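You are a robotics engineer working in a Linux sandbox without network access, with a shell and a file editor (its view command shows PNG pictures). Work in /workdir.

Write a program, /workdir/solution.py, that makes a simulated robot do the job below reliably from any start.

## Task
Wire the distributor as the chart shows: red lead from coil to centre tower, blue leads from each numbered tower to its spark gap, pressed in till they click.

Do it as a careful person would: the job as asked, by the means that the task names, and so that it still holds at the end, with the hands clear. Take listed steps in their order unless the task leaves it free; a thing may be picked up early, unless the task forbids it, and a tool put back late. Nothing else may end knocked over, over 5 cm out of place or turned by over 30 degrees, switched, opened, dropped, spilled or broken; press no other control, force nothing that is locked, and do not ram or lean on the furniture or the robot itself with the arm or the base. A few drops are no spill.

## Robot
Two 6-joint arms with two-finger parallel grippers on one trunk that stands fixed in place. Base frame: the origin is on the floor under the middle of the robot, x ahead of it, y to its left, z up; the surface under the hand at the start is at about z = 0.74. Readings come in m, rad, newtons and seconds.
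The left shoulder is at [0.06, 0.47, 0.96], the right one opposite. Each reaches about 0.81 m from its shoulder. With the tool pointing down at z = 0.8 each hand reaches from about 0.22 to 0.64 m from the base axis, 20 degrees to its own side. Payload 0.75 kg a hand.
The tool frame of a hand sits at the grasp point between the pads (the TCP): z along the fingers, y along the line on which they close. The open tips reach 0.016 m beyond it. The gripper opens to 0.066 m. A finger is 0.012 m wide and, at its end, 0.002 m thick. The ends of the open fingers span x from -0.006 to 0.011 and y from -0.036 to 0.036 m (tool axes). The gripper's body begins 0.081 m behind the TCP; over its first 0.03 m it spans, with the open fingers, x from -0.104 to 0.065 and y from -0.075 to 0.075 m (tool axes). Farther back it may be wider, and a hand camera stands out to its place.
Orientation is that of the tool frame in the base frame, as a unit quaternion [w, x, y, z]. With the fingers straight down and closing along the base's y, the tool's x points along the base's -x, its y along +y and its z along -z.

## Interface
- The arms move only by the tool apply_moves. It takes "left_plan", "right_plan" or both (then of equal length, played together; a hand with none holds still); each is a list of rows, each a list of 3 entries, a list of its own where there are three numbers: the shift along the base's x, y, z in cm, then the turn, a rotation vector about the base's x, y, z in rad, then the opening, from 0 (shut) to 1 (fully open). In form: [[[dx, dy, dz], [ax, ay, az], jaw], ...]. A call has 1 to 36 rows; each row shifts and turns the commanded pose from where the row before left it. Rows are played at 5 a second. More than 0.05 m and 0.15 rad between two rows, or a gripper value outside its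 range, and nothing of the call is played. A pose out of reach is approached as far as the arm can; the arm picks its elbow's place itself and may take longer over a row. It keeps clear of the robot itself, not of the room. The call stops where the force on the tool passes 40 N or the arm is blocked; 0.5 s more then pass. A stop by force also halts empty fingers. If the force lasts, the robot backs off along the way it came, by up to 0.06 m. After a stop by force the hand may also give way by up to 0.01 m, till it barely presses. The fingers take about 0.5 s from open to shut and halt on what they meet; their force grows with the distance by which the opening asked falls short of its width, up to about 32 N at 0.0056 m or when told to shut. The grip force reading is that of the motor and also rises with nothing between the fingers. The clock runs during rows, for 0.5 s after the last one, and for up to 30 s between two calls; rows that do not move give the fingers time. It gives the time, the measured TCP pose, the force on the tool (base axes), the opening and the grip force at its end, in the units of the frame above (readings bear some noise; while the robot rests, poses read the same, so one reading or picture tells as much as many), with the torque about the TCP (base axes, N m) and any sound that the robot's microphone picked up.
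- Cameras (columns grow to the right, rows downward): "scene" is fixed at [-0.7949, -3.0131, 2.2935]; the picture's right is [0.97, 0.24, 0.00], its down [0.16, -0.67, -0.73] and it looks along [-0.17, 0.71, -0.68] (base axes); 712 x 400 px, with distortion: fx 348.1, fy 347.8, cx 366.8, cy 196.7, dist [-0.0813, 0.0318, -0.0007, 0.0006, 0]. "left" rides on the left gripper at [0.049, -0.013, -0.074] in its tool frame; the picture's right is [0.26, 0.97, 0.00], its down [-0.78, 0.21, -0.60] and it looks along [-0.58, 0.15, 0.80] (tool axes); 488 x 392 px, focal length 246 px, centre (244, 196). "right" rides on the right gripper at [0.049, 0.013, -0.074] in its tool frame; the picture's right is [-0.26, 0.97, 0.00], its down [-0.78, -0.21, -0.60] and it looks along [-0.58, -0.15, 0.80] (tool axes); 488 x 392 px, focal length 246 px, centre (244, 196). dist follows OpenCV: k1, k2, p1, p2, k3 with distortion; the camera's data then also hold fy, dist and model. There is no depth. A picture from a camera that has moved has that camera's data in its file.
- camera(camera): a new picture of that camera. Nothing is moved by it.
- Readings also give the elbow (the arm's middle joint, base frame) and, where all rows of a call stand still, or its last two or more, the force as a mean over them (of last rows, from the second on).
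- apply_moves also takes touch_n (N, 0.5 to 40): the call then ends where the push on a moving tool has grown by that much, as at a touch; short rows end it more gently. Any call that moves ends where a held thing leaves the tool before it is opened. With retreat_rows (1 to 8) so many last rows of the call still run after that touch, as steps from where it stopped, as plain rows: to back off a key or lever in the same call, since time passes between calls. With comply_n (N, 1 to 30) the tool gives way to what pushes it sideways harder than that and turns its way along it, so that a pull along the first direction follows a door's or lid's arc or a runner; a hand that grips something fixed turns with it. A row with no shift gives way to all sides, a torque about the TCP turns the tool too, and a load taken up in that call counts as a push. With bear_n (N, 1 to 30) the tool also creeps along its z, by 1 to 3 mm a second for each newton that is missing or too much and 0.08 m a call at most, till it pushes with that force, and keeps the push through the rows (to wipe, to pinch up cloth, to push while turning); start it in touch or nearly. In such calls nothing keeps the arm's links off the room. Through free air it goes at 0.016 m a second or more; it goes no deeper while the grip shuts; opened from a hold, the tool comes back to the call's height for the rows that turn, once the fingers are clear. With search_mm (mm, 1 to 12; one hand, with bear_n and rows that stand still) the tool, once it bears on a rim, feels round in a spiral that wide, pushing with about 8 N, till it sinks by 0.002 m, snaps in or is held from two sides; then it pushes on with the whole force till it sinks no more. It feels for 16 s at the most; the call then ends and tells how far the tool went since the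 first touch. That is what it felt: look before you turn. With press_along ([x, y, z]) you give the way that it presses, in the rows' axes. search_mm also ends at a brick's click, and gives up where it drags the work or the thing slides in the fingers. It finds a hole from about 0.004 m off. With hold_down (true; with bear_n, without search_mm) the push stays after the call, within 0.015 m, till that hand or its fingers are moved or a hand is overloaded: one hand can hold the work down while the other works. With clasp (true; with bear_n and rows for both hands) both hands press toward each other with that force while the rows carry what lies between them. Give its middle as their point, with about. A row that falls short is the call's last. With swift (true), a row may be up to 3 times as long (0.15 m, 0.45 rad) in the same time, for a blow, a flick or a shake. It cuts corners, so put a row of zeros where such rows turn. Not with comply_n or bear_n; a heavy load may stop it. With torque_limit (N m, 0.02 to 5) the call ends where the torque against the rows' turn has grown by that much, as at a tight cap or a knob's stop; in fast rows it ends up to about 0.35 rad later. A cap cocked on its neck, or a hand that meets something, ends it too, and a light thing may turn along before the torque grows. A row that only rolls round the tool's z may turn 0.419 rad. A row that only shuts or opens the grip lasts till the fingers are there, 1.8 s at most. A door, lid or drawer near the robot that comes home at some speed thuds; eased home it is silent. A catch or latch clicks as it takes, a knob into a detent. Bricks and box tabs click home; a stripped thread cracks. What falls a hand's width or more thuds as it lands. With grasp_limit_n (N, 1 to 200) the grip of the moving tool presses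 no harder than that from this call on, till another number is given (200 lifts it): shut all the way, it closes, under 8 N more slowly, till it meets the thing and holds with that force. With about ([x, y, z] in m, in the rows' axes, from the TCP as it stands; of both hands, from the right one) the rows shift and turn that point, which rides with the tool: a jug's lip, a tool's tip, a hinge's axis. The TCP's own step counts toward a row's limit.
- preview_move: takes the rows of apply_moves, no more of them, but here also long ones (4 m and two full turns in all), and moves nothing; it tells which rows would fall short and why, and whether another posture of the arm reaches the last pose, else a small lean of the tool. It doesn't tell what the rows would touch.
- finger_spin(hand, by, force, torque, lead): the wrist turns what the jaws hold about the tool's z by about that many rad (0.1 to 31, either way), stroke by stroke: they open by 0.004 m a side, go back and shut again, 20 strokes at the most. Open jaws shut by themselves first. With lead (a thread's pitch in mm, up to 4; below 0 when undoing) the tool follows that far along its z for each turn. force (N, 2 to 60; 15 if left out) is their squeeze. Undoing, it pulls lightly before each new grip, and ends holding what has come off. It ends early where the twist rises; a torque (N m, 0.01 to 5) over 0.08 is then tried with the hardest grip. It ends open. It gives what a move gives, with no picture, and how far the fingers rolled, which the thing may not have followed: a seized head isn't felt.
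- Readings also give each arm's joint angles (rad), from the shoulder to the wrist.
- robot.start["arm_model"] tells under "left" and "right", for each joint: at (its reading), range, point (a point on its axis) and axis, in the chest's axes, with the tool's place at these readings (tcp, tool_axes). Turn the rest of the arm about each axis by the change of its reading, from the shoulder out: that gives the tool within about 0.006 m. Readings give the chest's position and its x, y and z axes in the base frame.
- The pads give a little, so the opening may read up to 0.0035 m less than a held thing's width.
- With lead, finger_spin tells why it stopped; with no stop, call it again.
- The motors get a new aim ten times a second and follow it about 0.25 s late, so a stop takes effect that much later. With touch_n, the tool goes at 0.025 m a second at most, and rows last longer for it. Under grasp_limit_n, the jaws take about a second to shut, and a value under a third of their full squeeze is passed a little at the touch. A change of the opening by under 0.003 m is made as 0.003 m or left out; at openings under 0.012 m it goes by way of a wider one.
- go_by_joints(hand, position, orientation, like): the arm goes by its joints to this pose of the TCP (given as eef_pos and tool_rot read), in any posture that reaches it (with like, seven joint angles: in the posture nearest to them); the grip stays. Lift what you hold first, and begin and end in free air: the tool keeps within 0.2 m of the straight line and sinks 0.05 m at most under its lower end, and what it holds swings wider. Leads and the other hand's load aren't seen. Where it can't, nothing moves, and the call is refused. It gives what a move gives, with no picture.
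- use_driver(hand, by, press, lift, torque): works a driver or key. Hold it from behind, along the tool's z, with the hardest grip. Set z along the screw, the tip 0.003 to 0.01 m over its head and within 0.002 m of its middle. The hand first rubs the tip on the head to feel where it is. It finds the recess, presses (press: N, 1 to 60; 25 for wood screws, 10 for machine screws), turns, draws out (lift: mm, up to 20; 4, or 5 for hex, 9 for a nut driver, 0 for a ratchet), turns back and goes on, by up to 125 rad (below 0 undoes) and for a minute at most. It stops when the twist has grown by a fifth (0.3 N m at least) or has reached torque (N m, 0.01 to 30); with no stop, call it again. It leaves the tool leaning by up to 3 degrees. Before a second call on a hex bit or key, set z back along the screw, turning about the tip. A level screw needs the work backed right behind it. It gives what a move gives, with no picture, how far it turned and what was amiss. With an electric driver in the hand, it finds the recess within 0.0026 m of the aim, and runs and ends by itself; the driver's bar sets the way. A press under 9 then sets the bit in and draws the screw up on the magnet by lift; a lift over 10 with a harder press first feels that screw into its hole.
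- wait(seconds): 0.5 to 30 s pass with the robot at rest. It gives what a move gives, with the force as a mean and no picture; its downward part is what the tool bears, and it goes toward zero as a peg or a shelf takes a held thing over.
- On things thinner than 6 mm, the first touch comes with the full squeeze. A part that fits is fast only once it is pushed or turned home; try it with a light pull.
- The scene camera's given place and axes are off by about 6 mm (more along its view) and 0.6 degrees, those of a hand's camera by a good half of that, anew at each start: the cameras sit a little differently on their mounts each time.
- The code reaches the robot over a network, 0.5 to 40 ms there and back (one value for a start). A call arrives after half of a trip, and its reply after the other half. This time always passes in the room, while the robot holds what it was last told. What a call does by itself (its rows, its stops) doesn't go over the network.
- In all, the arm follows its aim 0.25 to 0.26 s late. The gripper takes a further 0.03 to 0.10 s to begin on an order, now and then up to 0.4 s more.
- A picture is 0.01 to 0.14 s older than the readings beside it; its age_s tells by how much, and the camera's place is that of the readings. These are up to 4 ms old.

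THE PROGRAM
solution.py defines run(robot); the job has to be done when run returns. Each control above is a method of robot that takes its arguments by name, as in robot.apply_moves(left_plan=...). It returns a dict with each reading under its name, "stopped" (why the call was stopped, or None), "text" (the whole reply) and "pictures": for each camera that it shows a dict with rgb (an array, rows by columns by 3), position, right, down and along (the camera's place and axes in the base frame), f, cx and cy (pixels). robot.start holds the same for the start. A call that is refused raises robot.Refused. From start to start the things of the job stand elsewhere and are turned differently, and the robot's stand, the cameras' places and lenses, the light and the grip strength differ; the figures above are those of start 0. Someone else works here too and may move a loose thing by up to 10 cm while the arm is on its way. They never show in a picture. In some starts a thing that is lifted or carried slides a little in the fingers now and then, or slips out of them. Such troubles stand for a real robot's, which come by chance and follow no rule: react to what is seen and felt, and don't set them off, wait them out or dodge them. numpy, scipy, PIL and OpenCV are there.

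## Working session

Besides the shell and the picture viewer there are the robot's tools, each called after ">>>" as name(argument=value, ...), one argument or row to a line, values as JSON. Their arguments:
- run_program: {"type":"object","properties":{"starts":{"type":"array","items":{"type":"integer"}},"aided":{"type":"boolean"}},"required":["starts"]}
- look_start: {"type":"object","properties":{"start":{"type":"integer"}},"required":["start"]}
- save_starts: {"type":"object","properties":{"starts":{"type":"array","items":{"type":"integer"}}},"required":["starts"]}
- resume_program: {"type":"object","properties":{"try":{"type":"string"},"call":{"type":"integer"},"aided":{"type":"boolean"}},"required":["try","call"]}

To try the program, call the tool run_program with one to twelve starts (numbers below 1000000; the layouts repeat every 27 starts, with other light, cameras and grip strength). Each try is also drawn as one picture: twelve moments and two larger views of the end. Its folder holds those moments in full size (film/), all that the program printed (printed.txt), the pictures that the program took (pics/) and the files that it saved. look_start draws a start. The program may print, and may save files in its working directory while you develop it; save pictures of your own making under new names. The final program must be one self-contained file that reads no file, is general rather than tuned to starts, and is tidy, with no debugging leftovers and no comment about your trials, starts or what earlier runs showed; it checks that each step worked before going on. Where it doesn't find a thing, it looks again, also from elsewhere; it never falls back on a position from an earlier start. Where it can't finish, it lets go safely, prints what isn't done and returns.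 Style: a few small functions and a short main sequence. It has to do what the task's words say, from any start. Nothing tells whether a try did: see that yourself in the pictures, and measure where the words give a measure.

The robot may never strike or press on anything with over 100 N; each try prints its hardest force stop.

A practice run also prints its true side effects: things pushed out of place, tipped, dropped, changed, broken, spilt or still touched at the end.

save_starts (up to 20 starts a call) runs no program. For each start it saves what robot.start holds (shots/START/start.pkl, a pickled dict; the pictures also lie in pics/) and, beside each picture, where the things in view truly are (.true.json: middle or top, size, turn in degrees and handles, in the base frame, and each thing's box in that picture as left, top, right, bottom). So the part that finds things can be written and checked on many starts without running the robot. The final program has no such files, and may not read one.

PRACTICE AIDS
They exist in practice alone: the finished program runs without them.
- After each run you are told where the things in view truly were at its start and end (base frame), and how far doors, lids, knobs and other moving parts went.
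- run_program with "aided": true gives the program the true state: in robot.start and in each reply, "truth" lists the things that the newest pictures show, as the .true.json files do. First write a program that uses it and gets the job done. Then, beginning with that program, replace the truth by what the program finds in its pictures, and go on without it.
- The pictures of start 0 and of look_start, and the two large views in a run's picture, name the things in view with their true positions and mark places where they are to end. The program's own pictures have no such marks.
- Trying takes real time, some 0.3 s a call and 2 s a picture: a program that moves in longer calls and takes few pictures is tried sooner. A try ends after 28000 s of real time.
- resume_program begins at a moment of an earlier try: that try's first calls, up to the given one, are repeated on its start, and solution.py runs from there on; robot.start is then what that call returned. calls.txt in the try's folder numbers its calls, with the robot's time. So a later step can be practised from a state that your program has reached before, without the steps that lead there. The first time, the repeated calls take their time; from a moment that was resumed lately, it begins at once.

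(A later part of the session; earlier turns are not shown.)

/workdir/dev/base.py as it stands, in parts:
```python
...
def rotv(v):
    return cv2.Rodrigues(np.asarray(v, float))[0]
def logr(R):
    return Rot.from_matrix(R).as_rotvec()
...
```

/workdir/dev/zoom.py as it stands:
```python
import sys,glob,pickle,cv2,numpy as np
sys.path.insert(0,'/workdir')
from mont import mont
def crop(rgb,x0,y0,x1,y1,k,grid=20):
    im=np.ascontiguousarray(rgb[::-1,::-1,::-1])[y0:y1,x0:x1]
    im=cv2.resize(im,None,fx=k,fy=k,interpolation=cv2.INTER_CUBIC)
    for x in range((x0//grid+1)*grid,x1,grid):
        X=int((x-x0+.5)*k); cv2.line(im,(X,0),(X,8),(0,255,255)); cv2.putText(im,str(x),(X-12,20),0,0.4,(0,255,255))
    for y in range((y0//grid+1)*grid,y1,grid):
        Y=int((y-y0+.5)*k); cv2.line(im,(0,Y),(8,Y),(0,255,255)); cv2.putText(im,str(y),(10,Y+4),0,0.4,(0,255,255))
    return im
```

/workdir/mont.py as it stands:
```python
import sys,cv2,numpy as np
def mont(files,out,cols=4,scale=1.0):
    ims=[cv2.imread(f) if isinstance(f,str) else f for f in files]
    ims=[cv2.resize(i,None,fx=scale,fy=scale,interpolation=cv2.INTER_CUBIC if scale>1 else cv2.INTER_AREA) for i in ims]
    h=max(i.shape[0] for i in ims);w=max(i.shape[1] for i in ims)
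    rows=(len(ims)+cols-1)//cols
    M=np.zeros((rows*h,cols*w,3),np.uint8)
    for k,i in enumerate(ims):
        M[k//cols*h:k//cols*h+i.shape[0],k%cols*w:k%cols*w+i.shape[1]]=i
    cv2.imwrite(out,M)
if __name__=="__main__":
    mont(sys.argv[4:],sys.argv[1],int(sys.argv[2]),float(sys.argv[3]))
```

>>> resume_program(
  try="010_start4",
  call=37,
  aided=true,
)

```text
start 4: the program ran to its end; ended at 55 s after 24 calls; force stops 0; side effects: wj lead a is still touched; picture: runs/013_start4/film.png
truly, at the start (base frame, m): red ignition lead middle [0.457, 0.191, 0.744]; lead boot middle [0.349, 0.186, 0.748], turned -75.0 degrees; lead boot middle [0.361, 0.143, 0.748], turned -75.0 degrees; blue ignition lead middle [0.467, 0.293, 0.744]; lead boot middle [0.343, 0.302, 0.748], turned -84.0 degrees; lead boot middle [0.347, 0.258, 0.748], turned -84.0 degrees; blue ignition lead middle [0.488, -0.337, 0.744]; lead boot middle [0.381, -0.276, 0.748], turned -110.0 degrees; lead boot middle [0.366, -0.317, 0.748], turned -110.0 degrees; blue ignition lead middle [0.484, -0.426, 0.744]; lead boot middle [0.367, -0.384, 0.748], turned -100.0 degrees; lead boot middle [0.36, -0.427, 0.748], turned -100.0 degrees; blue ignition lead middle [0.557, -0.509, 0.744]; lead boot middle [0.436, -0.48, 0.748], turned -93.0 degrees; lead boot middle [0.434, -0.524, 0.748], turned -93.0 degrees
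truly, at the end (base frame, m): red ignition lead middle [0.52, 0.004, 0.98]; lead boot middle [0.53, 0.054, 0.898], turned -106.0 degrees; lead boot middle [0.52, 0.009, 0.862], turned -106.0 degrees; blue ignition lead middle [0.467, 0.293, 0.744]; lead boot middle [0.343, 0.302, 0.748], turned -84.0 degrees; lead boot middle [0.347, 0.258, 0.748], turned -84.0 degrees; blue ignition lead middle [0.488, -0.337, 0.744]; blue ignition lead middle [0.484, -0.426, 0.744]; blue ignition lead middle [0.557, -0.509, 0.744]; wiring chart middle [0.721, 0.026, 0.873], turned -74.0 degrees
0 [-0.1 -0.3 -1.2] [1.68, -1.16, 6.92] ['[ 0.6  0.1 22.1] 3 -106.0', '[ -7.4 -46.9 -13.9] 13 -104.0'] [0.0225 0.0143] [ 0.6 -0.2 -0.3]
1 [ 0.1 -0.3 -4.1] [1.79, -1.16, 8.95] ['[ 0.6  0.1 20.1] 3 -106.0', '[ -8.4 -48.9 -17.9] 13 -105.0'] [0.0273 0.0168] [ 0.5 -0.1 -0.4]
2 [-0.1 -0.2 -4.6] [2.27, -1.43, 11.61] ['[ 0.6  0.1 19.1] 3 -106.0', '[ -8.4 -47.9 -18.9] 13 -105.0'] [0.0351 0.0203] [ 0.6 -0.1 -0.5]
3 [ 0.  -0.5 -5.1] [1.09, -1.12, 15.1] ['[ 0.6  0.1 19.1] 3 -106.0', '[ -8.4 -47.9 -18.9] 13 -105.0'] [0.0409 0.0248] [ 0.9 -0.3 -0.7]
4 [-0.2 -0.4 -5.4] [3.91, -2.81, 18.41] ['[ 0.6  0.1 18.1] 3 -106.0', '[ -8.4 -47.9 -20.9] 13 -105.0'] [0.0487 0.0273] [ 1.1 -0.4 -0.7]
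5 [-0.2 -0.6 -6.2] [-0.49, 0.25, 20.31] ['[ 0.6  0.1 18.1] 3 -106.0', '[ -9.4 -47.9 -20.9] 13 -105.0'] [0.0545 0.0318] [ 0.8 -0.4 -0.5]
6 [-0.3 -0.7 -6.6] [2.65, -2.31, 22.0] ['[ 0.6  0.1 18.1] 3 -106.0', '[ -9.4 -47.9 -20.9] 13 -105.0'] [0.0623 0.0343] [ 0.9 -0.4 -0.7]
7 [ 0.1 -0.8 -6.7] [2.89, -1.59, 24.79] ['[ 0.6  0.1 17.1] 4 -106.0', '[ -9.4 -48.9 -21.9] 13 -105.0'] [0.0701 0.0408] [ 1.2 -0.5 -0.9]
8 [ 0.1 -0.8 -7.2] [2.06, -1.88, 26.46] ['[ 0.6  0.1 17.1] 3 -106.0', '[ -9.4 -47.9 -21.9] 13 -105.0'] [0.0769 0.0413] [ 0.9 -0.6 -0.7]
9 [-0.1 -0.6 -8.3] [1.28, -1.48, 28.05] ['[ 0.6  0.1 16.1] 3 -106.0', '[ -9.4 -47.9 -21.9] 13 -106.0'] [0.0847 0.0448] [ 0.9 -0.6 -0.9]
10 [-0.5 -0.3 -9.5] [3.52, -3.34, 31.79] ['[ 0.6  0.1 15.1] 3 -106.0', '[-10.4 -46.9 -21.9] 13 -106.0'] [0.0905 0.0433] [ 0.7 -0.6 -0.9]
   !! left None ['heard: snap']
11 [ -0.4  -0.4 -10.3] [5.66, -4.55, 30.81] ['[ 0.6  0.1 14.1] 2 -106.0', '[ -9.4 -45.9 -22.9] 13 -106.0'] [0.0983 0.0478] [ 0.9 -0.6 -0.9]
12 [ -0.4  -0.2 -11.2] [4.27, -1.78, 34.59] ['[ 0.6  0.1 13.1] 2 -106.0', '[ -9.4 -45.9 -22.9] 13 -106.0'] [0.1041 0.0523] [ 0.9 -0.5 -1. ]
13 [ -0.4  -0.3 -11.2] [3.58, -1.41, 36.93] ['[ 0.6  0.1 13.1] 2 -106.0', '[ -9.4 -44.9 -22.9] 13 -106.0'] [0.1119 0.0588] [ 1.  -0.5 -1.1]
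```

```bash
cd /workdir && python - <<'EOF'
import pickle,numpy as np,cv2
from mont import mont
ims=[]
for s in range(27):
    d=pickle.load(open(f'shots/{s}/start.pkl','rb'))
    print(s,np.round(d['left_eef_pos'],2),np.round(d['right_eef_pos'],2),np.round(d['chest position'],3), end=' | ' if s%2==0 else '\n')
    for h in ('left','right'):
        im=np.ascontiguousarray(d['pictures'][h]['rgb'][::-1,::-1,::-1]); cv2.putText(im,f'{s}{h[0]}',(3,30),0,1,(0,255,255),2); ims.append(im)
mont(ims[:28],'pics/a.png',6,0.62);mont(ims[28:],'pics/b.png',6,0.62)
EOF
```

```text
0 [0.34 0.09 1.04] [ 0.37 -0.2   1.02] [-0.    0.    0.96] | 1 [0.34 0.08 1.02] [ 0.39 -0.27  1.07] [ 0.   -0.    0.96]
2 [0.32 0.14 1.02] [ 0.27 -0.11  1.07] [-0.   -0.    0.96] | 3 [0.35 0.05 1.02] [ 0.33 -0.25  1.11] [-0.   -0.    0.96]
4 [0.29 0.02 1.08] [ 0.42 -0.32  1.07] [-0.   -0.    0.96] | 5 [0.33 0.14 1.02] [ 0.26 -0.12  1.08] [ 0.   -0.    0.96]
6 [0.31 0.16 1.04] [ 0.33 -0.12  1.02] [0.   0.   0.96] | 7 [0.26 0.12 1.08] [ 0.33 -0.13  1.02] [0.   0.   0.96]
8 [0.29 0.21 1.15] [ 0.35 -0.06  1.02] [-0.   -0.    0.96] | 9 [0.3  0.18 1.11] [ 0.29 -0.04  1.07] [0.   0.   0.96]
10 [0.33 0.25 1.06] [ 0.34 -0.09  1.02] [0.   0.   0.96] | 11 [0.31 0.17 1.05] [ 0.32 -0.15  1.06] [-0.    0.    0.96]
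12 [0.33 0.13 1.04] [ 0.36 -0.22  1.06] [ 0.   -0.    0.96] | 13 [0.34 0.1  1.02] [ 0.31 -0.16  1.08] [0.   0.   0.96]
14 [0.34 0.09 1.02] [ 0.35 -0.23  1.04] [0.   0.   0.96] | 15 [0.32 0.16 1.07] [ 0.28 -0.08  1.08] [-0.    0.    0.96]
16 [0.33 0.13 1.04] [ 0.26 -0.13  1.1 ] [-0.    0.    0.96] | 17 [0.35 0.04 1.02] [ 0.36 -0.22  1.04] [0.   0.   0.96]
18 [0.29 0.04 1.06] [ 0.35 -0.31  1.09] [ 0.   -0.    0.96] | 19 [ 0.29 -0.    1.02] [ 0.32 -0.27  1.13] [ 0.   -0.    0.96]
20 [0.28 0.09 1.05] [ 0.37 -0.18  1.02] [-0.   -0.    0.96] | 21 [0.35 0.07 1.02] [ 0.38 -0.35  1.09] [-0.    0.    0.96]
22 [0.28 0.07 1.08] [ 0.3  -0.18  1.12] [0.   0.   0.96] | 23 [0.35 0.06 1.02] [ 0.35 -0.23  1.02] [0.   0.   0.96]
24 [0.35 0.02 1.02] [ 0.31 -0.28  1.12] [-0.   -0.    0.96] | 25 [0.29 0.03 1.04] [ 0.31 -0.28  1.11] [0.   0.   0.96]
26 [0.32 0.15 1.05] [ 0.27 -0.11  1.09] [-0.    0.    0.96] | 
```

View /workdir/pics/a.png

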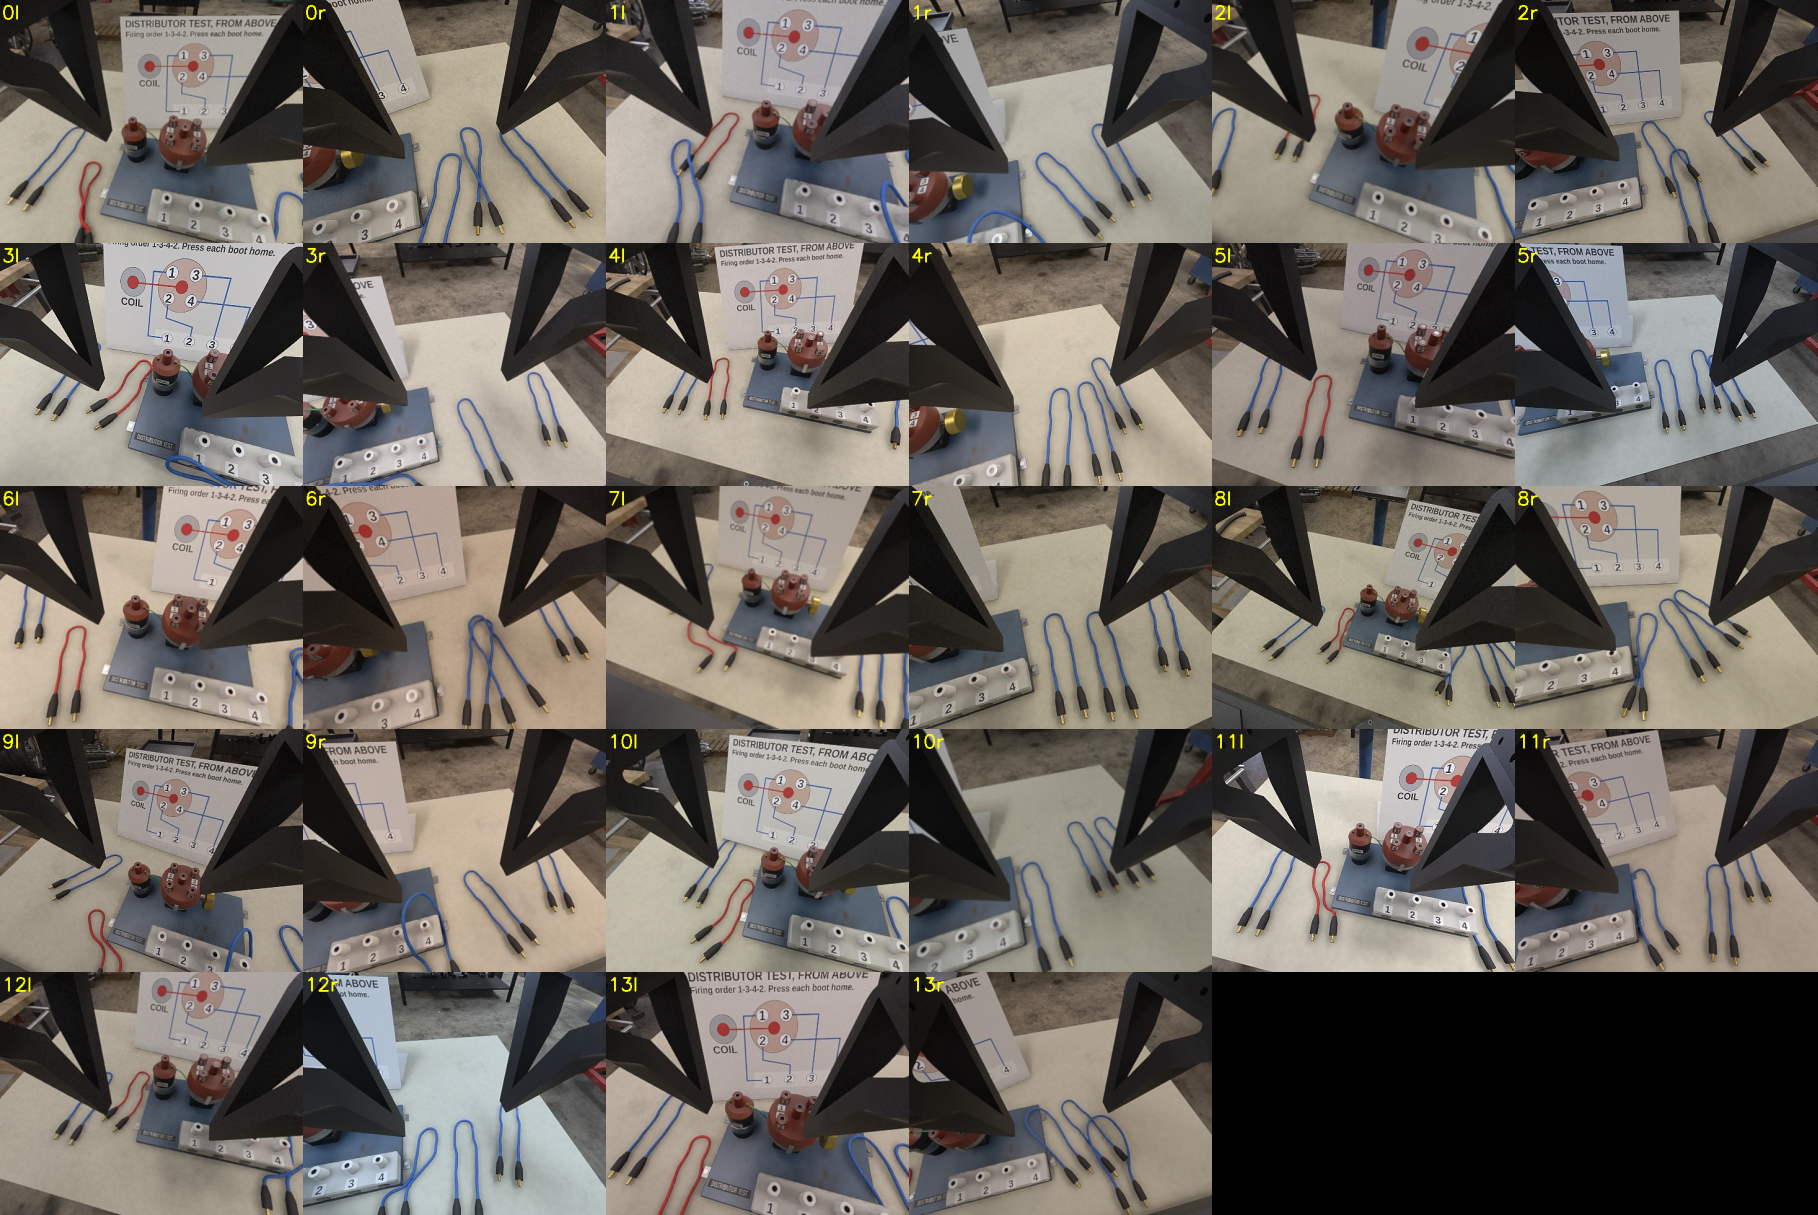

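```bash
cd /workdir && python - <<'EOF'
import pickle,numpy as np,cv2,sys
sys.path.insert(0,'dev')
from zoom import crop
from mont import mont
log=pickle.load(open('runs/004_start4/log.pkl','rb'))
mont([crop(log[10]['rgb'],80,100,440,392,2.5),crop(log[7]['rgb'],100,140,420,392,2.8),crop(log[13]['rgb'],120,130,400,392,3),crop(log[14]['rgb'],100,60,488,340,2.3)],'pics/a.png',2,1)
EOF
cat dev/ba.py
```

```text
import sys; sys.path.insert(0,'dev')
from base import *
from scipy.optimize import least_squares
log=pickle.load(open('runs/004_start4/log.pkl','rb'))
O={3:((0,0),dict(T1=(352,258),T2=(443,285),T3=(403,216),T4=(487,237),C=(421,236),G1=(612,431),G2=(632,367),G3=(649,317),G4=(661,276),RL=(196,581),r0=(722,322),r1=(742,302),r2=(746,265),r3=(754,247),r4=(690,213),r5=(695,199))),
9:((976,0),dict(T1=(1290,188),T2=(1305,263),T3=(1390,171),T4=(1414,243),C=(1348,204),G1=(1386,492),G2=(1493,463),G3=(1592,435),FL=(1168,660),RR=(1578,254),r0=(1787,515),r1=(1857,519),N1=(1403,556),N2=(1503,526),N3=(1598,497),N4=(1685,469))),
10:((0,784),dict(K=(322,1037),T1=(515,1035),T2=(490,1110),T3=(624,1049),T4=(617,1130),C=(562,1067),G1=(462,1392),G2=(601,1427),G3=(753,1465),G4=(919,1507),FL=(195,1441),RR=(824,1216),l3=(56,1528),N1=(447,1476),N2=(582,1514))),
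14:((976,784),dict(G1=(1393,1211),G2=(1548,1172),RR=(1626,1089),FR=(1903,1275),W1=(1439,1397),W2=(1594,1346),W3=(1733,1301),W4=(1858,1260),C=(1359,931),T2=(1308,962),T4=(1428,941),N1=(1424,1329),N2=(1581,1282),N3=(1721,1239),N4=(1848,1202))),
0:((0,0),dict(K=(594,187),T1=(780,173),G2=(874,531),FL=(464,548),l0=(109,582),l1=(176,591),l2=(295,617),l3=(373,615),N1=(721,571),N2=(842,598))),
1:((976,0),dict(K=(1379,265),T1=(1548,198),T2=(1596,268),T3=(1646,179),T4=(1705,243),C=(1627,208),FL=(1406,745),RL=(1338,385),N1=(1690,609),N2=(1800,571),N3=(1900,535))),
7:((0,784),dict(K=(363,1249),T1=(465,1239),T3=(519,1238),T4=(572,1261),G1=(631,1464),G2=(693,1435),G3=(738,1411),G4=(774,1392),RL=(219,1448),RR=(617,1371),r0=(891,1516),r1=(934,1509),r2=(953,1476),r4=(883,1402),r5=(893,1393),N2=(729,1519),N3=(771,1483),N4=(806,1454))),
13:((976,784),dict(G1=(1375,1423),G2=(1557,1421),G3=(1764,1419),RR=(1775,1253),C=(1444,1088),T2=(1379,1125),T4=(1497,1112),T3=(1501,1083),T1=(1405,1095)))}
B=dict(l0=(.343,.302,-84),l1=(.347,.258,-84),l2=(.349,.186,-75),l3=(.361,.143,-75),r0=(.381,-.276,-110),r1=(.366,-.317,-110),r2=(.367,-.384,-100),r3=(.36,-.427,-100),r4=(.436,-.48,-93),r5=(.434,-.524,-93))
FIX={k:np.array([x+.027*np.cos(np.radians(a-90)),y+.027*np.sin(np.radians(a-90)),.748]) for k,(x,y,a) in B.items()}
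names=sorted({n for i in O for n in O[i][1] if n not in FIX}); ids=list(O)
def cam(i,x):
    c=log[i]; R=np.array([c['right'],c['down'],c['along']]).T
    R=Rot.from_matrix(R).as_matrix()
    return np.array(c['position'])+x[:3], rotv(x[3:])@R
def res(x,show=False):
    P=dict(FIX); P.update({n:x[3*k:3*k+3] for k,n in enumerate(names)}); o=[]
    for j,i in enumerate(ids):
        xc=x[3*len(names)+6*j:][:6]; t,R=cam(i,xc); off,pts=O[i]
        for n,(u,v) in pts.items():
            u=487-((u-off[0])/2-.5); v=391-((v-off[1])/2-.5)
            q=R.T@(P[n]-t); e=[246.3*q[0]/q[2]+243.5-u,246.3*q[1]/q[2]+195.5-v]; o+=e
            if show and np.hypot(*e)>1: print(i,n,np.round(e,1))
        o+=list(xc[:3]/0.02)+list(xc[3:]/0.1)
    return np.array(o)
x0=np.r_[np.tile([.5,-.05,.8],len(names)),np.zeros(6*len(ids))]
s=least_squares(res,x0,loss='soft_l1',x_scale=0.01); x=s.x; res(x,True)
P={n:x[3*k:3*k+3] for k,n in enumerate(names)}
ey=P['G1']-P['G4']; a=np.arctan2(ey[1],ey[0])-np.pi/2; print('yaw',np.degrees(a))
o=(P['FL']+P['RR'])/2; o[2]=.74; print(o)
for n in names: print(n,P[n],np.round(rotv([0,0,-a])@(P[n]-o)*1000,1))
for j,i in enumerate(ids):
    xc=x[3*len(names)+6*j:][:6]; t,R=cam(i,xc); t0,R0=cam(i,0*xc); Rt=log[i]['R']
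    tcp=t+R@R0.T@(log[i]['p']-t0)-log[i]['p']
    print(i,log[i]['h'],np.round(xc[:3]*1000,1),np.round(np.degrees(xc[3:]),1),'tool',np.round(np.degrees(Rt.T@xc[3:]),1),'tcp',np.round(tcp*1000,1),log[i]['q'])
```

View /workdir/pics/a.png

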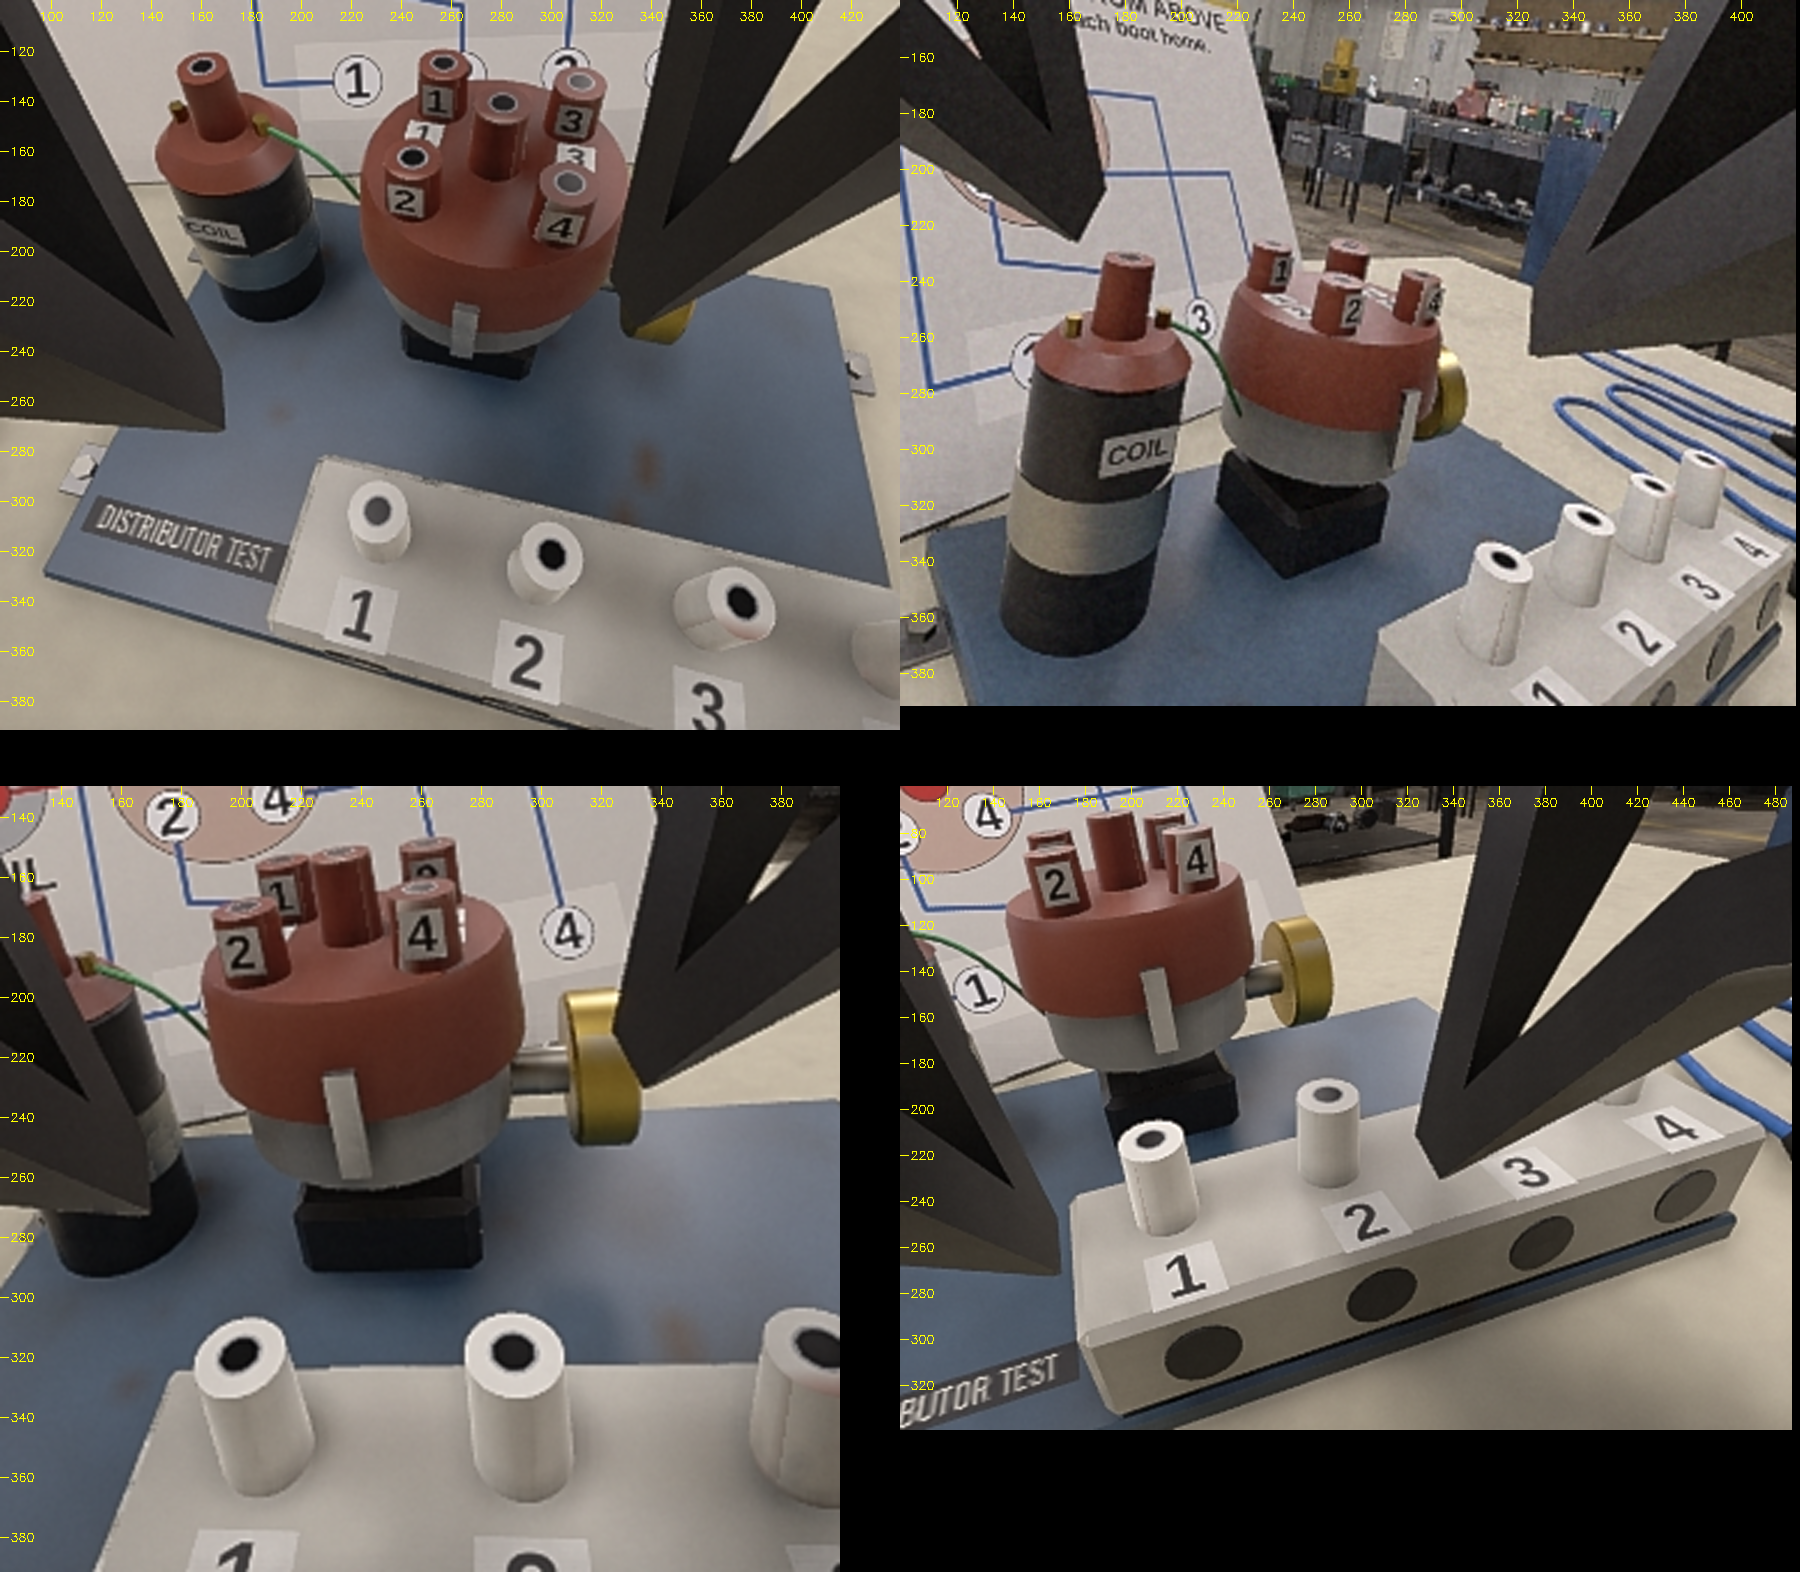

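```bash
cd /workdir && cat > dev/cal.py <<'EOF'
import sys,pickle; sys.path.insert(0,'dev')
from base import *
from mont import mont
from scipy.optimize import least_squares
from scipy.ndimage import map_coordinates
P0=dict(px0=-102.5,px1=102.5,py0=-158,py1=158,pz=12,bx0=-101,bx1=-44,by0=-155,by1=52,bz=49,gx=-64.5,gy=28.1,gp=53.2,gz=76.7,gr=8,hr=3.7,wz=30,wr=10,
 cx=48.2,cy=12.3,cr0=47,cr1=46,cz0=88,cz1=122,br=43,bz0=66,to=24.2,tz=141.6,tr=8.3,tr0=8.6,Cz=147.5,kx=48.5,ky=118,kr=25,kb0=45,kb1=70,kz0=104,kz1=113,kz2=119,kr2=17,ktr=7.5,ktr0=8.5,Kz=145)
def model(p):
    g=type('G',(),p); S=[];C=[];L=[]
    def tower(x,y,z0,z1,r0,r1):
        S.append((x,y,r0,r1,z0,z1)); C.extend([(x,y,z1,r1),(x,y,z1,g.hr),(x,y,z0,r0)])
    for i in range(4): tower(g.gx,g.gy-i*g.gp,g.bz,g.gz,g.gr,g.gr)
    for a in (-1,1):
        for b in (-1,1): tower(g.cx+a*g.to,g.cy+b*g.to,g.cz1,g.tz,g.tr0,g.tr)
    tower(g.cx,g.cy,g.cz1,g.Cz,g.tr0,g.tr); tower(g.kx,g.ky,g.kz2,g.Kz,g.ktr0,g.ktr)
    S+=[(g.cx,g.cy,g.cr0,g.cr1,g.cz0,g.cz1),(g.cx,g.cy,g.br,g.br,g.bz0,g.cz0),(g.kx,g.ky,g.kr,g.kr,g.pz,g.kz1),(g.kx,g.ky,g.kr,g.kr2,g.kz1,g.kz2)]
    C+=[(g.cx,g.cy,g.cz0,g.cr0),(g.cx,g.cy,g.cz1,g.cr1),(g.cx,g.cy,g.bz0,g.br)]+[(g.kx,g.ky,z,g.kr) for z in (g.pz,g.kb0,g.kb1,g.kz0,g.kz1)]+[(g.kx,g.ky,g.kz2,g.kr2)]
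    B=[(g.px0,g.px1,g.py0,g.py1,0,g.pz),(g.bx0,g.bx1,g.by0,g.by1,g.pz,g.bz)]
    return np.array(S),np.array(C),np.array(B),[(g.bx0,g.gy-i*g.gp,g.wz,g.wr) for i in range(4)]
def edges(p,eye):
    S,C,B,W=model(p); X=[];T=[]
    for x,y,z,r in C:
        a=np.linspace(0,2*np.pi,12 if r<5 else 16 if r<12 else 36,endpoint=False); u=np.c_[np.cos(a),np.sin(a),0*a]
        X.append([x,y,z]+r*u); T.append(np.c_[-u[:,1],u[:,0],0*a])
    for x,y,z,r in W:
        a=np.linspace(0,2*np.pi,12,endpoint=False); u=np.c_[0*a,np.cos(a),np.sin(a)]
        X.append([x,y,z]+r*u); T.append(np.c_[0*a,-u[:,2],u[:,1]])
    def line(a,b,n):
        t=(np.arange(n)+.5)[:,None]/n; X.append(a+t*(b-a)); T.append(np.tile((b-a)/np.linalg.norm(b-a),(n,1)))
    for k,(x,y,r0,r1,z0,z1) in enumerate(S):
        d=eye[:2]-[x,y]; s=(r1-r0)/(z1-z0); c=np.clip((r0+s*(eye[2]-z0))/np.hypot(*d),-1,1)
        for sg in (-1,1):
            a=np.arctan2(d[1],d[0])+sg*np.arccos(c); u=np.array([np.cos(a),np.sin(a),0])
            line([x,y,z0]+r0*u,[x,y,z1]+r1*u,12 if k==12 else 1 if k==13 else 5)
    for k,(x0,x1,y0,y1,z0,z1) in enumerate(B):
        for z in ((z1,) if k==0 else (z0,z1)):
            c=np.array([[x0,y0,z],[x1,y0,z],[x1,y1,z],[x0,y1,z]])
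            for i in range(4): line(c[i],c[(i+1)%4],(20 if i%2 else 14) if k==0 else (16 if i%2 else 6))
    return np.vstack(X),np.vstack(T)
def visible(p,X,eye):
    S,C,B,W=model(p); D=eye-X; ok=np.ones(len(X),bool); Dz=np.where(np.abs(D[:,2])<1e-6,1e-6,D[:,2])
    for x,y,r0,r1,z0,z1 in S:
        a,b=(z0+.3-X[:,2])/Dz,(z1-.3-X[:,2])/Dz; lo,hi=np.maximum(np.minimum(a,b),0),np.minimum(np.maximum(a,b),1)
        t=np.clip((([x,y]-X[:,:2])*D[:,:2]).sum(1)/(D[:,:2]**2).sum(1),lo,hi); Q=X+t[:,None]*D
        ok&=~((lo<hi)&(np.hypot(Q[:,0]-x,Q[:,1]-y)<r0+(r1-r0)*(Q[:,2]-z0)/(z1-z0)-.3))
    for b in B:
        a=(b[::2]+.5-X)/D; c=(b[1::2]-.5-X)/D
        ok&=~(np.maximum(np.minimum(a,c).max(1),0)<np.minimum(np.maximum(a,c).min(1),1))
    return ok
def proj(X,eye,R):
    q=(X-eye)@R; return 246.3*q[:,:2]/q[:,2:]+[243.5,195.5],q[:,2]
def feat(rgb):
    return cv2.GaussianBlur(cv2.cvtColor(rgb.astype(np.float32)/255,cv2.COLOR_RGB2Lab),(0,0),0.7)
def match(F,uv,n,rad):
    s=np.arange(-rad-.5,rad+.6,.5); t=np.c_[-n[:,1],n[:,0]]; prof=0
    for k in (-1,0,1):
        Q=(uv[:,None]+s[None,:,None]*n[:,None]+k*t[:,None]).astype(np.float32); prof=prof+cv2.remap(F,Q[...,0],Q[...,1],cv2.INTER_LINEAR)/3
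    G=np.linalg.norm(prof[:,2:]-prof[:,:-2],axis=2); s=s[1:-1]
    pk=(G[:,1:-1]>=G[:,2:])&(G[:,1:-1]>G[:,:-2]); sc=np.where(pk,np.minimum(G[:,1:-1],12)*np.exp(-.5*(s[1:-1]/(rad*.7))**2),0)
    j=sc.argmax(1)+1; i=np.arange(len(G)); a,b,c=G[i,j-1],G[i,j],G[i,j+1]
    return s[j]+.25*(a-c)/np.minimum(a-2*b+c,-1e-6),np.where(sc.max(1)>0,b,0)
def assoc(p,F,eye,R,rad):
    X,T=edges(p,eye); uv,z=proj(X,eye,R); t=proj(X+T*.1,eye,R)[0]-uv; t/=np.linalg.norm(t,axis=1)[:,None]; n=np.c_[-t[:,1],t[:,0]]
    ok=visible(p,X,eye)&(z>20)&(uv>6).all(1)&(uv<[482,386]).all(1); i=np.flatnonzero(ok)
    d,g=match(F,uv[i],n[i],rad); k=g>2
    return i[k],uv[i[k]]+d[k,None]*n[i[k]],n[i[k]],np.minimum(g[k]/8,1)
def cam0(c,o=np.array([.481,-.064,.74])):
    R=Rot.from_matrix(np.array([c['right'],c['down'],c['along']]).T).as_matrix()
    return (np.array(c['position'])-o)*1000,R
def draw(p,rgb,eye,R,k=2):
    X,T=edges(p,eye); uv,z=proj(X,eye,R); ok=visible(p,X,eye)&(z>20)
    im=cv2.resize(np.ascontiguousarray(rgb[::-1,::-1,::-1]),None,fx=k,fy=k,interpolation=cv2.INTER_CUBIC)
    for u,v in uv[ok]:
        if 0<u<488 and 0<v<392: cv2.circle(im,(int((487-u+.5)*k),int((391-v+.5)*k)),1,(0,255,0),-1)
    return im
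def coarse(p,F,eye,R):
    X,T=edges(p,eye); uv,z=proj(X,eye,R); t=proj(X+T*.1,eye,R)[0]-uv; t/=np.linalg.norm(t,axis=1)[:,None]
    ok=visible(p,X,eye)&(z>20)&(uv>0).all(1)&(uv<[487,391]).all(1)
    gx,gy=cv2.Sobel(F,-1,1,0)/8,cv2.Sobel(F,-1,0,1)/8; M=25; E=[]
    for a in np.arange(8)*np.pi/8:
        on=np.linalg.norm(gx*np.cos(a)+gy*np.sin(a),axis=2); off=np.linalg.norm(-gx*np.sin(a)+gy*np.cos(a),axis=2)
        E.append(np.pad(cv2.GaussianBlur((on-off)/(on+off+4),(0,0),1.2),M))
    k=np.round(np.arctan2(t[:,0],-t[:,1])/np.pi*8).astype(int)%8; S=0
    for (u,v),j in zip(np.round(uv[ok]).astype(int),k[ok]): S=S+E[j][v:v+2*M+1,u:u+2*M+1]
    v,u=np.unravel_index(S.argmax(),S.shape)
    return R@rotv([(v-M)/270,-(u-M)/270,0])
def track(p,F,eye,R,rads=(6,5,4,3,3,2)):
    e0=eye
    for rad in rads:
        i,m,n,w=assoc(p,F,eye,R,rad); X=edges(p,eye)[0][i]
        x=least_squares(lambda x:np.r_[w*((proj(X,eye+x[:3],rotv(x[3:]/300)@R)[0]-m)*n).sum(1),(eye+x[:3]-e0)/10],np.zeros(6),loss='cauchy',f_scale=rad/4).x
        eye,R=eye+x[:3],rotv(x[3:]/300)@R
    return eye,R
if __name__=='__main__':
    log=pickle.load(open('runs/004_start4/log.pkl','rb')); ids=[0,1,2,3,4,5,6,7,9,10,11,12,13,14,15,16]
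    V=[log[i] for i in ids]; Fs=[feat(v['rgb']) for v in V]; p=dict(P0); cams=[]
    for v,F in zip(V,Fs):
        e,R=cam0(v); cams.append(track(p,F,e,coarse(p,F,e,R)))
    keys=list(p)
    for rad in (4,4,3,3,2,2,1.5):
        A=[assoc(p,F,*c,rad) for F,c in zip(Fs,cams)]; x0=np.array([p[k] for k in keys],float)
        def res(x,only=None):
            q=dict(zip(keys,x0+x[:len(keys)])); o=[]
            for j,((i,m,n,w),(e,R)) in enumerate(zip(A,cams)):
                c=x[len(keys)+6*j:][:6]; o.append(w*((proj(edges(q,e)[0][i],e+c[:3],rotv(c[3:]/300)@R)[0]-m)*n).sum(1)); o.append((e+c[:3]-cam0(V[j])[0])/20)
            sig=np.array([0.05 if k in('kx','ky','Kz') else 6 for k in keys])
            return np.r_[np.concatenate(o),(x0+x[:len(keys)]-[P0[k] for k in keys])/sig]
        N=len(keys)+6*len(V); r0=res(np.zeros(N)); J=np.array([(res(np.eye(N)[k]*.01)-r0)/.01 for k in range(N)]).T; x=np.zeros(N)
        for _ in range(8):
            w=1/(1+((r0+J@x)/(rad/4))**2); w[-len(keys):]=1; x=-np.linalg.solve(J.T@(w[:,None]*J),J.T@(w*r0))
        p=dict(zip(keys,x0+x[:len(keys)])); cams=[(e+x[len(keys)+6*j:][:3],rotv(x[len(keys)+6*j+3:][:3]/300)@R) for j,(e,R) in enumerate(cams)]
        print(rad,np.median(np.abs(r0)))
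    print({k:round(float(v),1) for k,v in p.items()})
    for v,(e,R) in zip(V,cams): print((e-cam0(v)[0]).round(1),np.degrees(logr(R@cam0(v)[1].T)).round(1))
    pickle.dump(p,open('dev/p.pkl','wb'))
    mont([draw(p,V[j]['rgb'],*cams[j]) for j in (7,9,12,13)],'pics/a.png',2,1)
EOF
time PYTHONPATH=. python dev/cal.py
```

```text
Traceback (most recent call last):
  File "/workdir/dev/cal.py", line 2, in <module>
    from base import *
  File "/workdir/dev/base.py", line 1, in <module>
    import numpy as np, cv2, pickle, time
ModuleNotFoundError: No module named 'cv2'

real	0m0.290s
user	0m0.179s
sys	0m0.061s
```

View /workdir/pics/a.png

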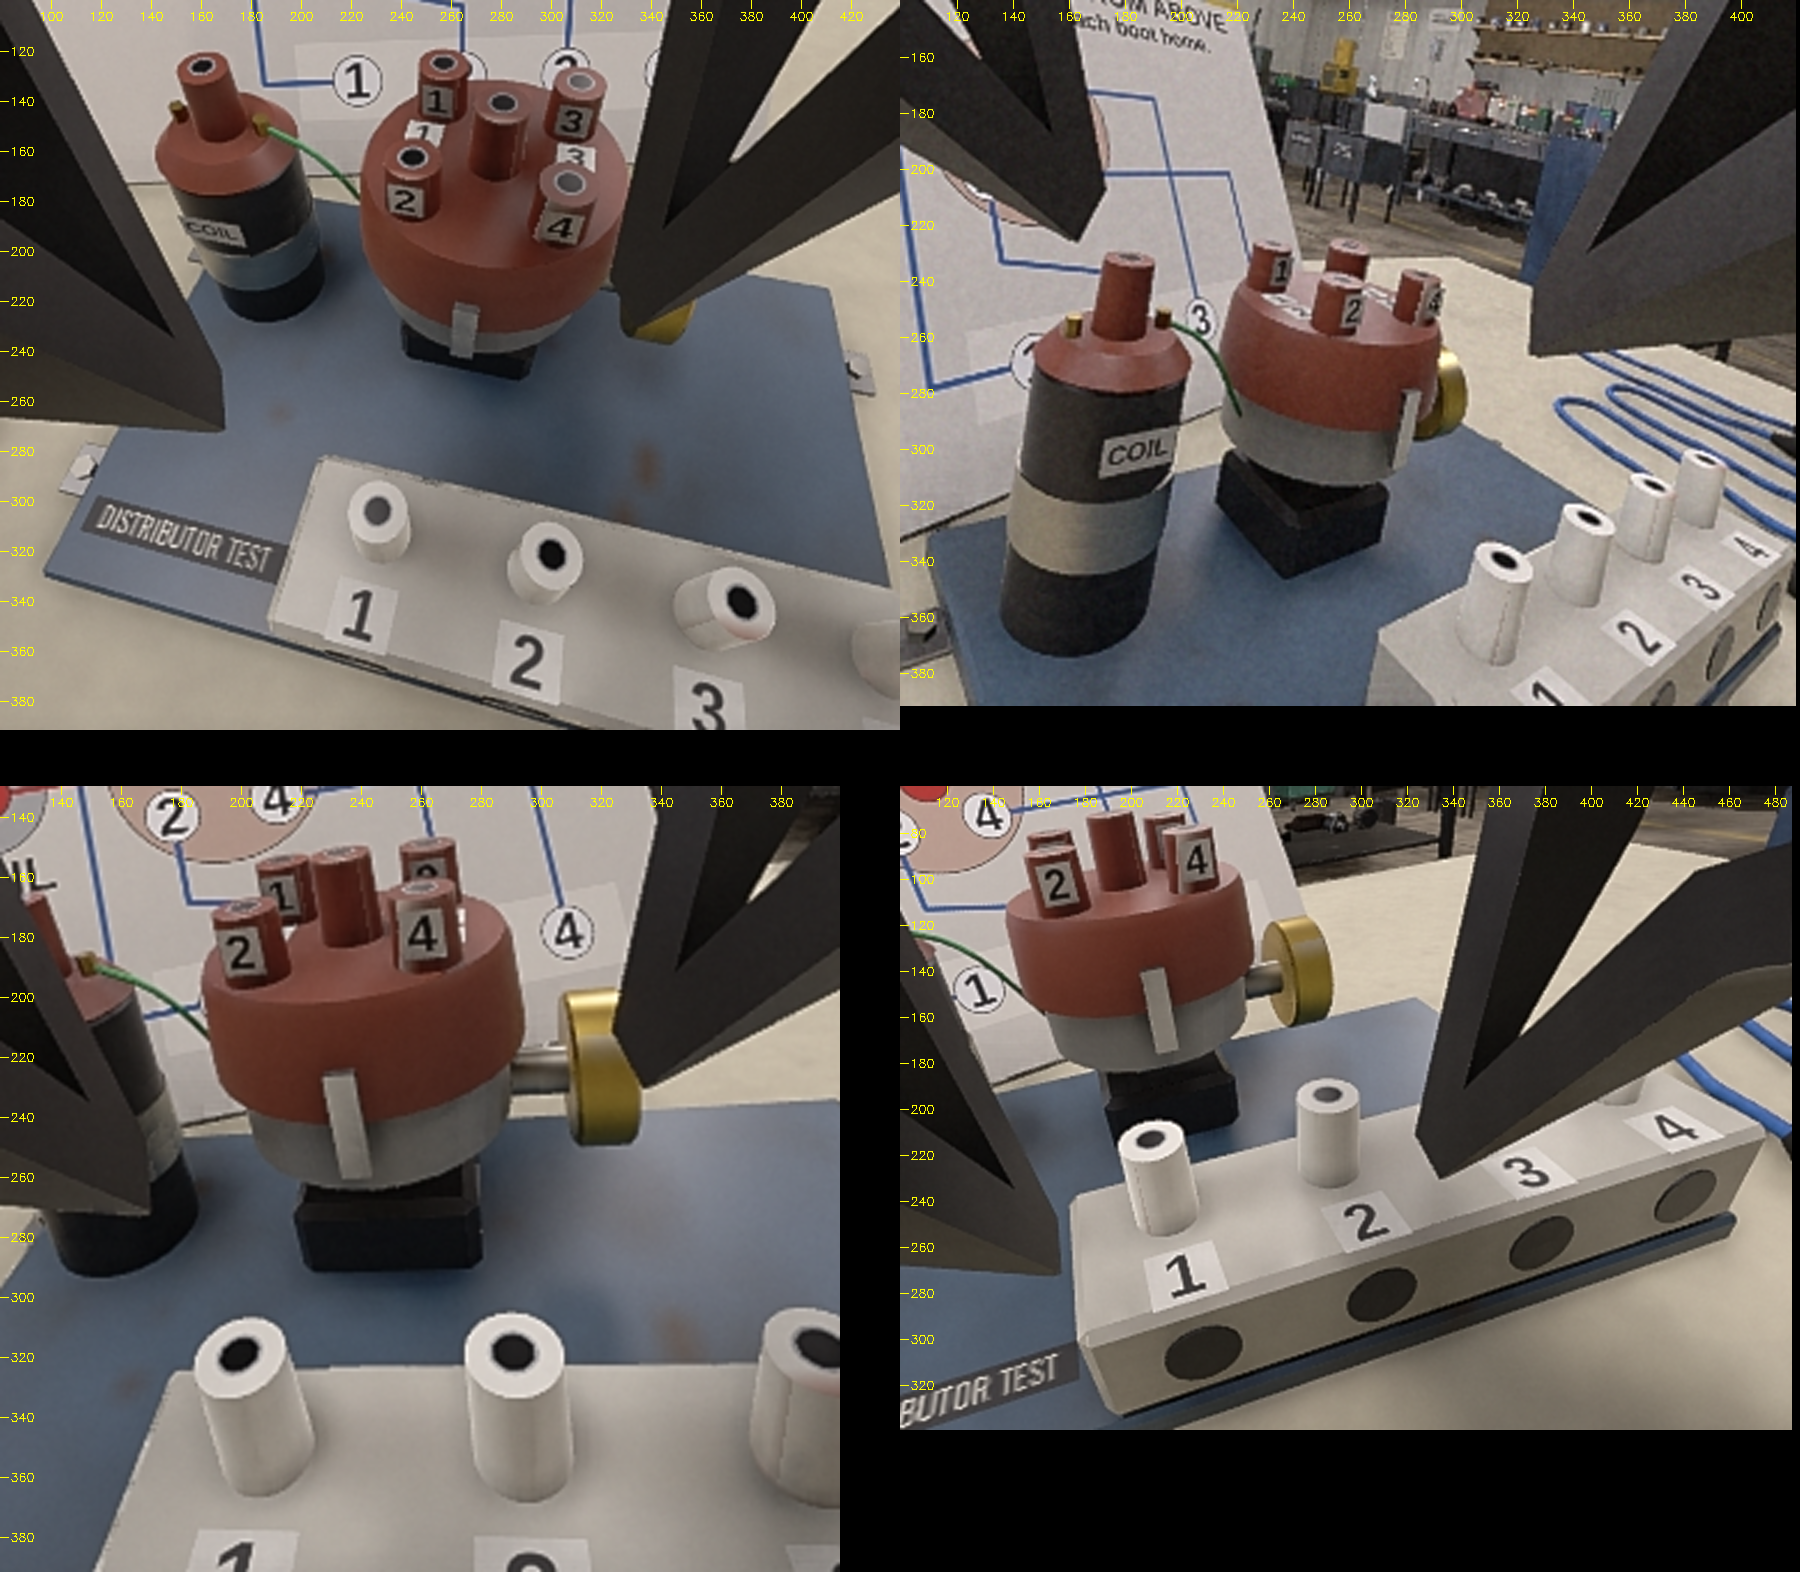

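```bash
cd /workdir && sed -i "1s#.*#import sys,pickle; sys.path[:0]=['/workdir/dev','/workdir']#" dev/cal.py && time python dev/cal.py
```

```text
4 0.805008888244629
4 0.48557971016972323
3 0.3680849768183587
3 0.32604430615901053
2 0.2875832863616939
2 0.2644882850642081
1.5 0.23654058892244412
{'px0': -101.6, 'px1': 104.4, 'py0': -159.6, 'py1': 156.3, 'pz': 14.0, 'bx0': -101.5, 'bx1': -42.2, 'by0': -157.8, 'by1': 57.4, 'bz': 49.6, 'gx': -63.7, 'gy': 28.0, 'gp': 52.9, 'gz': 78.8, 'gr': 9.1, 'hr': 3.7, 'wz': 32.2, 'wr': 10.9, 'cx': 48.4, 'cy': 13.0, 'cr0': 50.0, 'cr1': 46.0, 'cz0': 88.5, 'cz1': 122.2, 'br': 43.7, 'bz0': 61.2, 'to': 24.0, 'tz': 142.2, 'tr': 9.0, 'tr0': 9.3, 'Cz': 148.0, 'kx': 48.5, 'ky': 118.0, 'kr': 27.6, 'kb0': 44.2, 'kb1': 70.4, 'kz0': 109.2, 'kz1': 109.2, 'kz2': 118.1, 'kr2': 20.4, 'ktr': 8.8, 'ktr0': 9.4, 'Kz': 145.0}
[-0.3  2.8 -2.6] [ 0.6  0.1 -1.5]
[ 1.2  2.6 -1.2] [ 0.9  0.4 -1.3]
[ 1.6  5.4 -1.5] [ 0.7  0.8 -1.6]
[ 3.8  2.  -0.8] [ 0.9  0.6 -1.4]
[ 1.9  3.3 -3. ] [ 1.9 -0.2 -0.7]
[ 0.7  3.4 -2.8] [ 1.8  0.  -0.9]
[ 3.4  3.  -2.7] [ 2.2 -0.8  0.2]
[ 3.6  2.8 -2.6] [ 1.8 -0.1 -0.7]
[-0.6  4.1 -3.9] [ 0.3 -0.9 -1.7]
[-1.5  5.2 -2.7] [ 0.7 -0.5 -1.8]
[-1.4  5.5 -2.3] [ 0.7 -0.3 -1.7]
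[-4.5  2.9 -1.5] [ 0.9  0.3 -1.9]
[-0.7  5.7 -0.3] [ 1.3 -0.  -1.3]
[1.  4.3 0.3] [ 1.2 -0.  -1.5]
[0.3 3.4 1.2] [ 1.6  0.6 -0.7]
[-2.4  4.1  1.5] [ 1.3  0.4 -1.6]/workdir/dev/cal.py:47: RuntimeWarning: divide by zero encountered in divide
  a=(b[::2]+.5-X)/D; c=(b[1::2]-.5-X)/D

real	0m50.653s
user	0m49.177s
sys	0m0.671s
```

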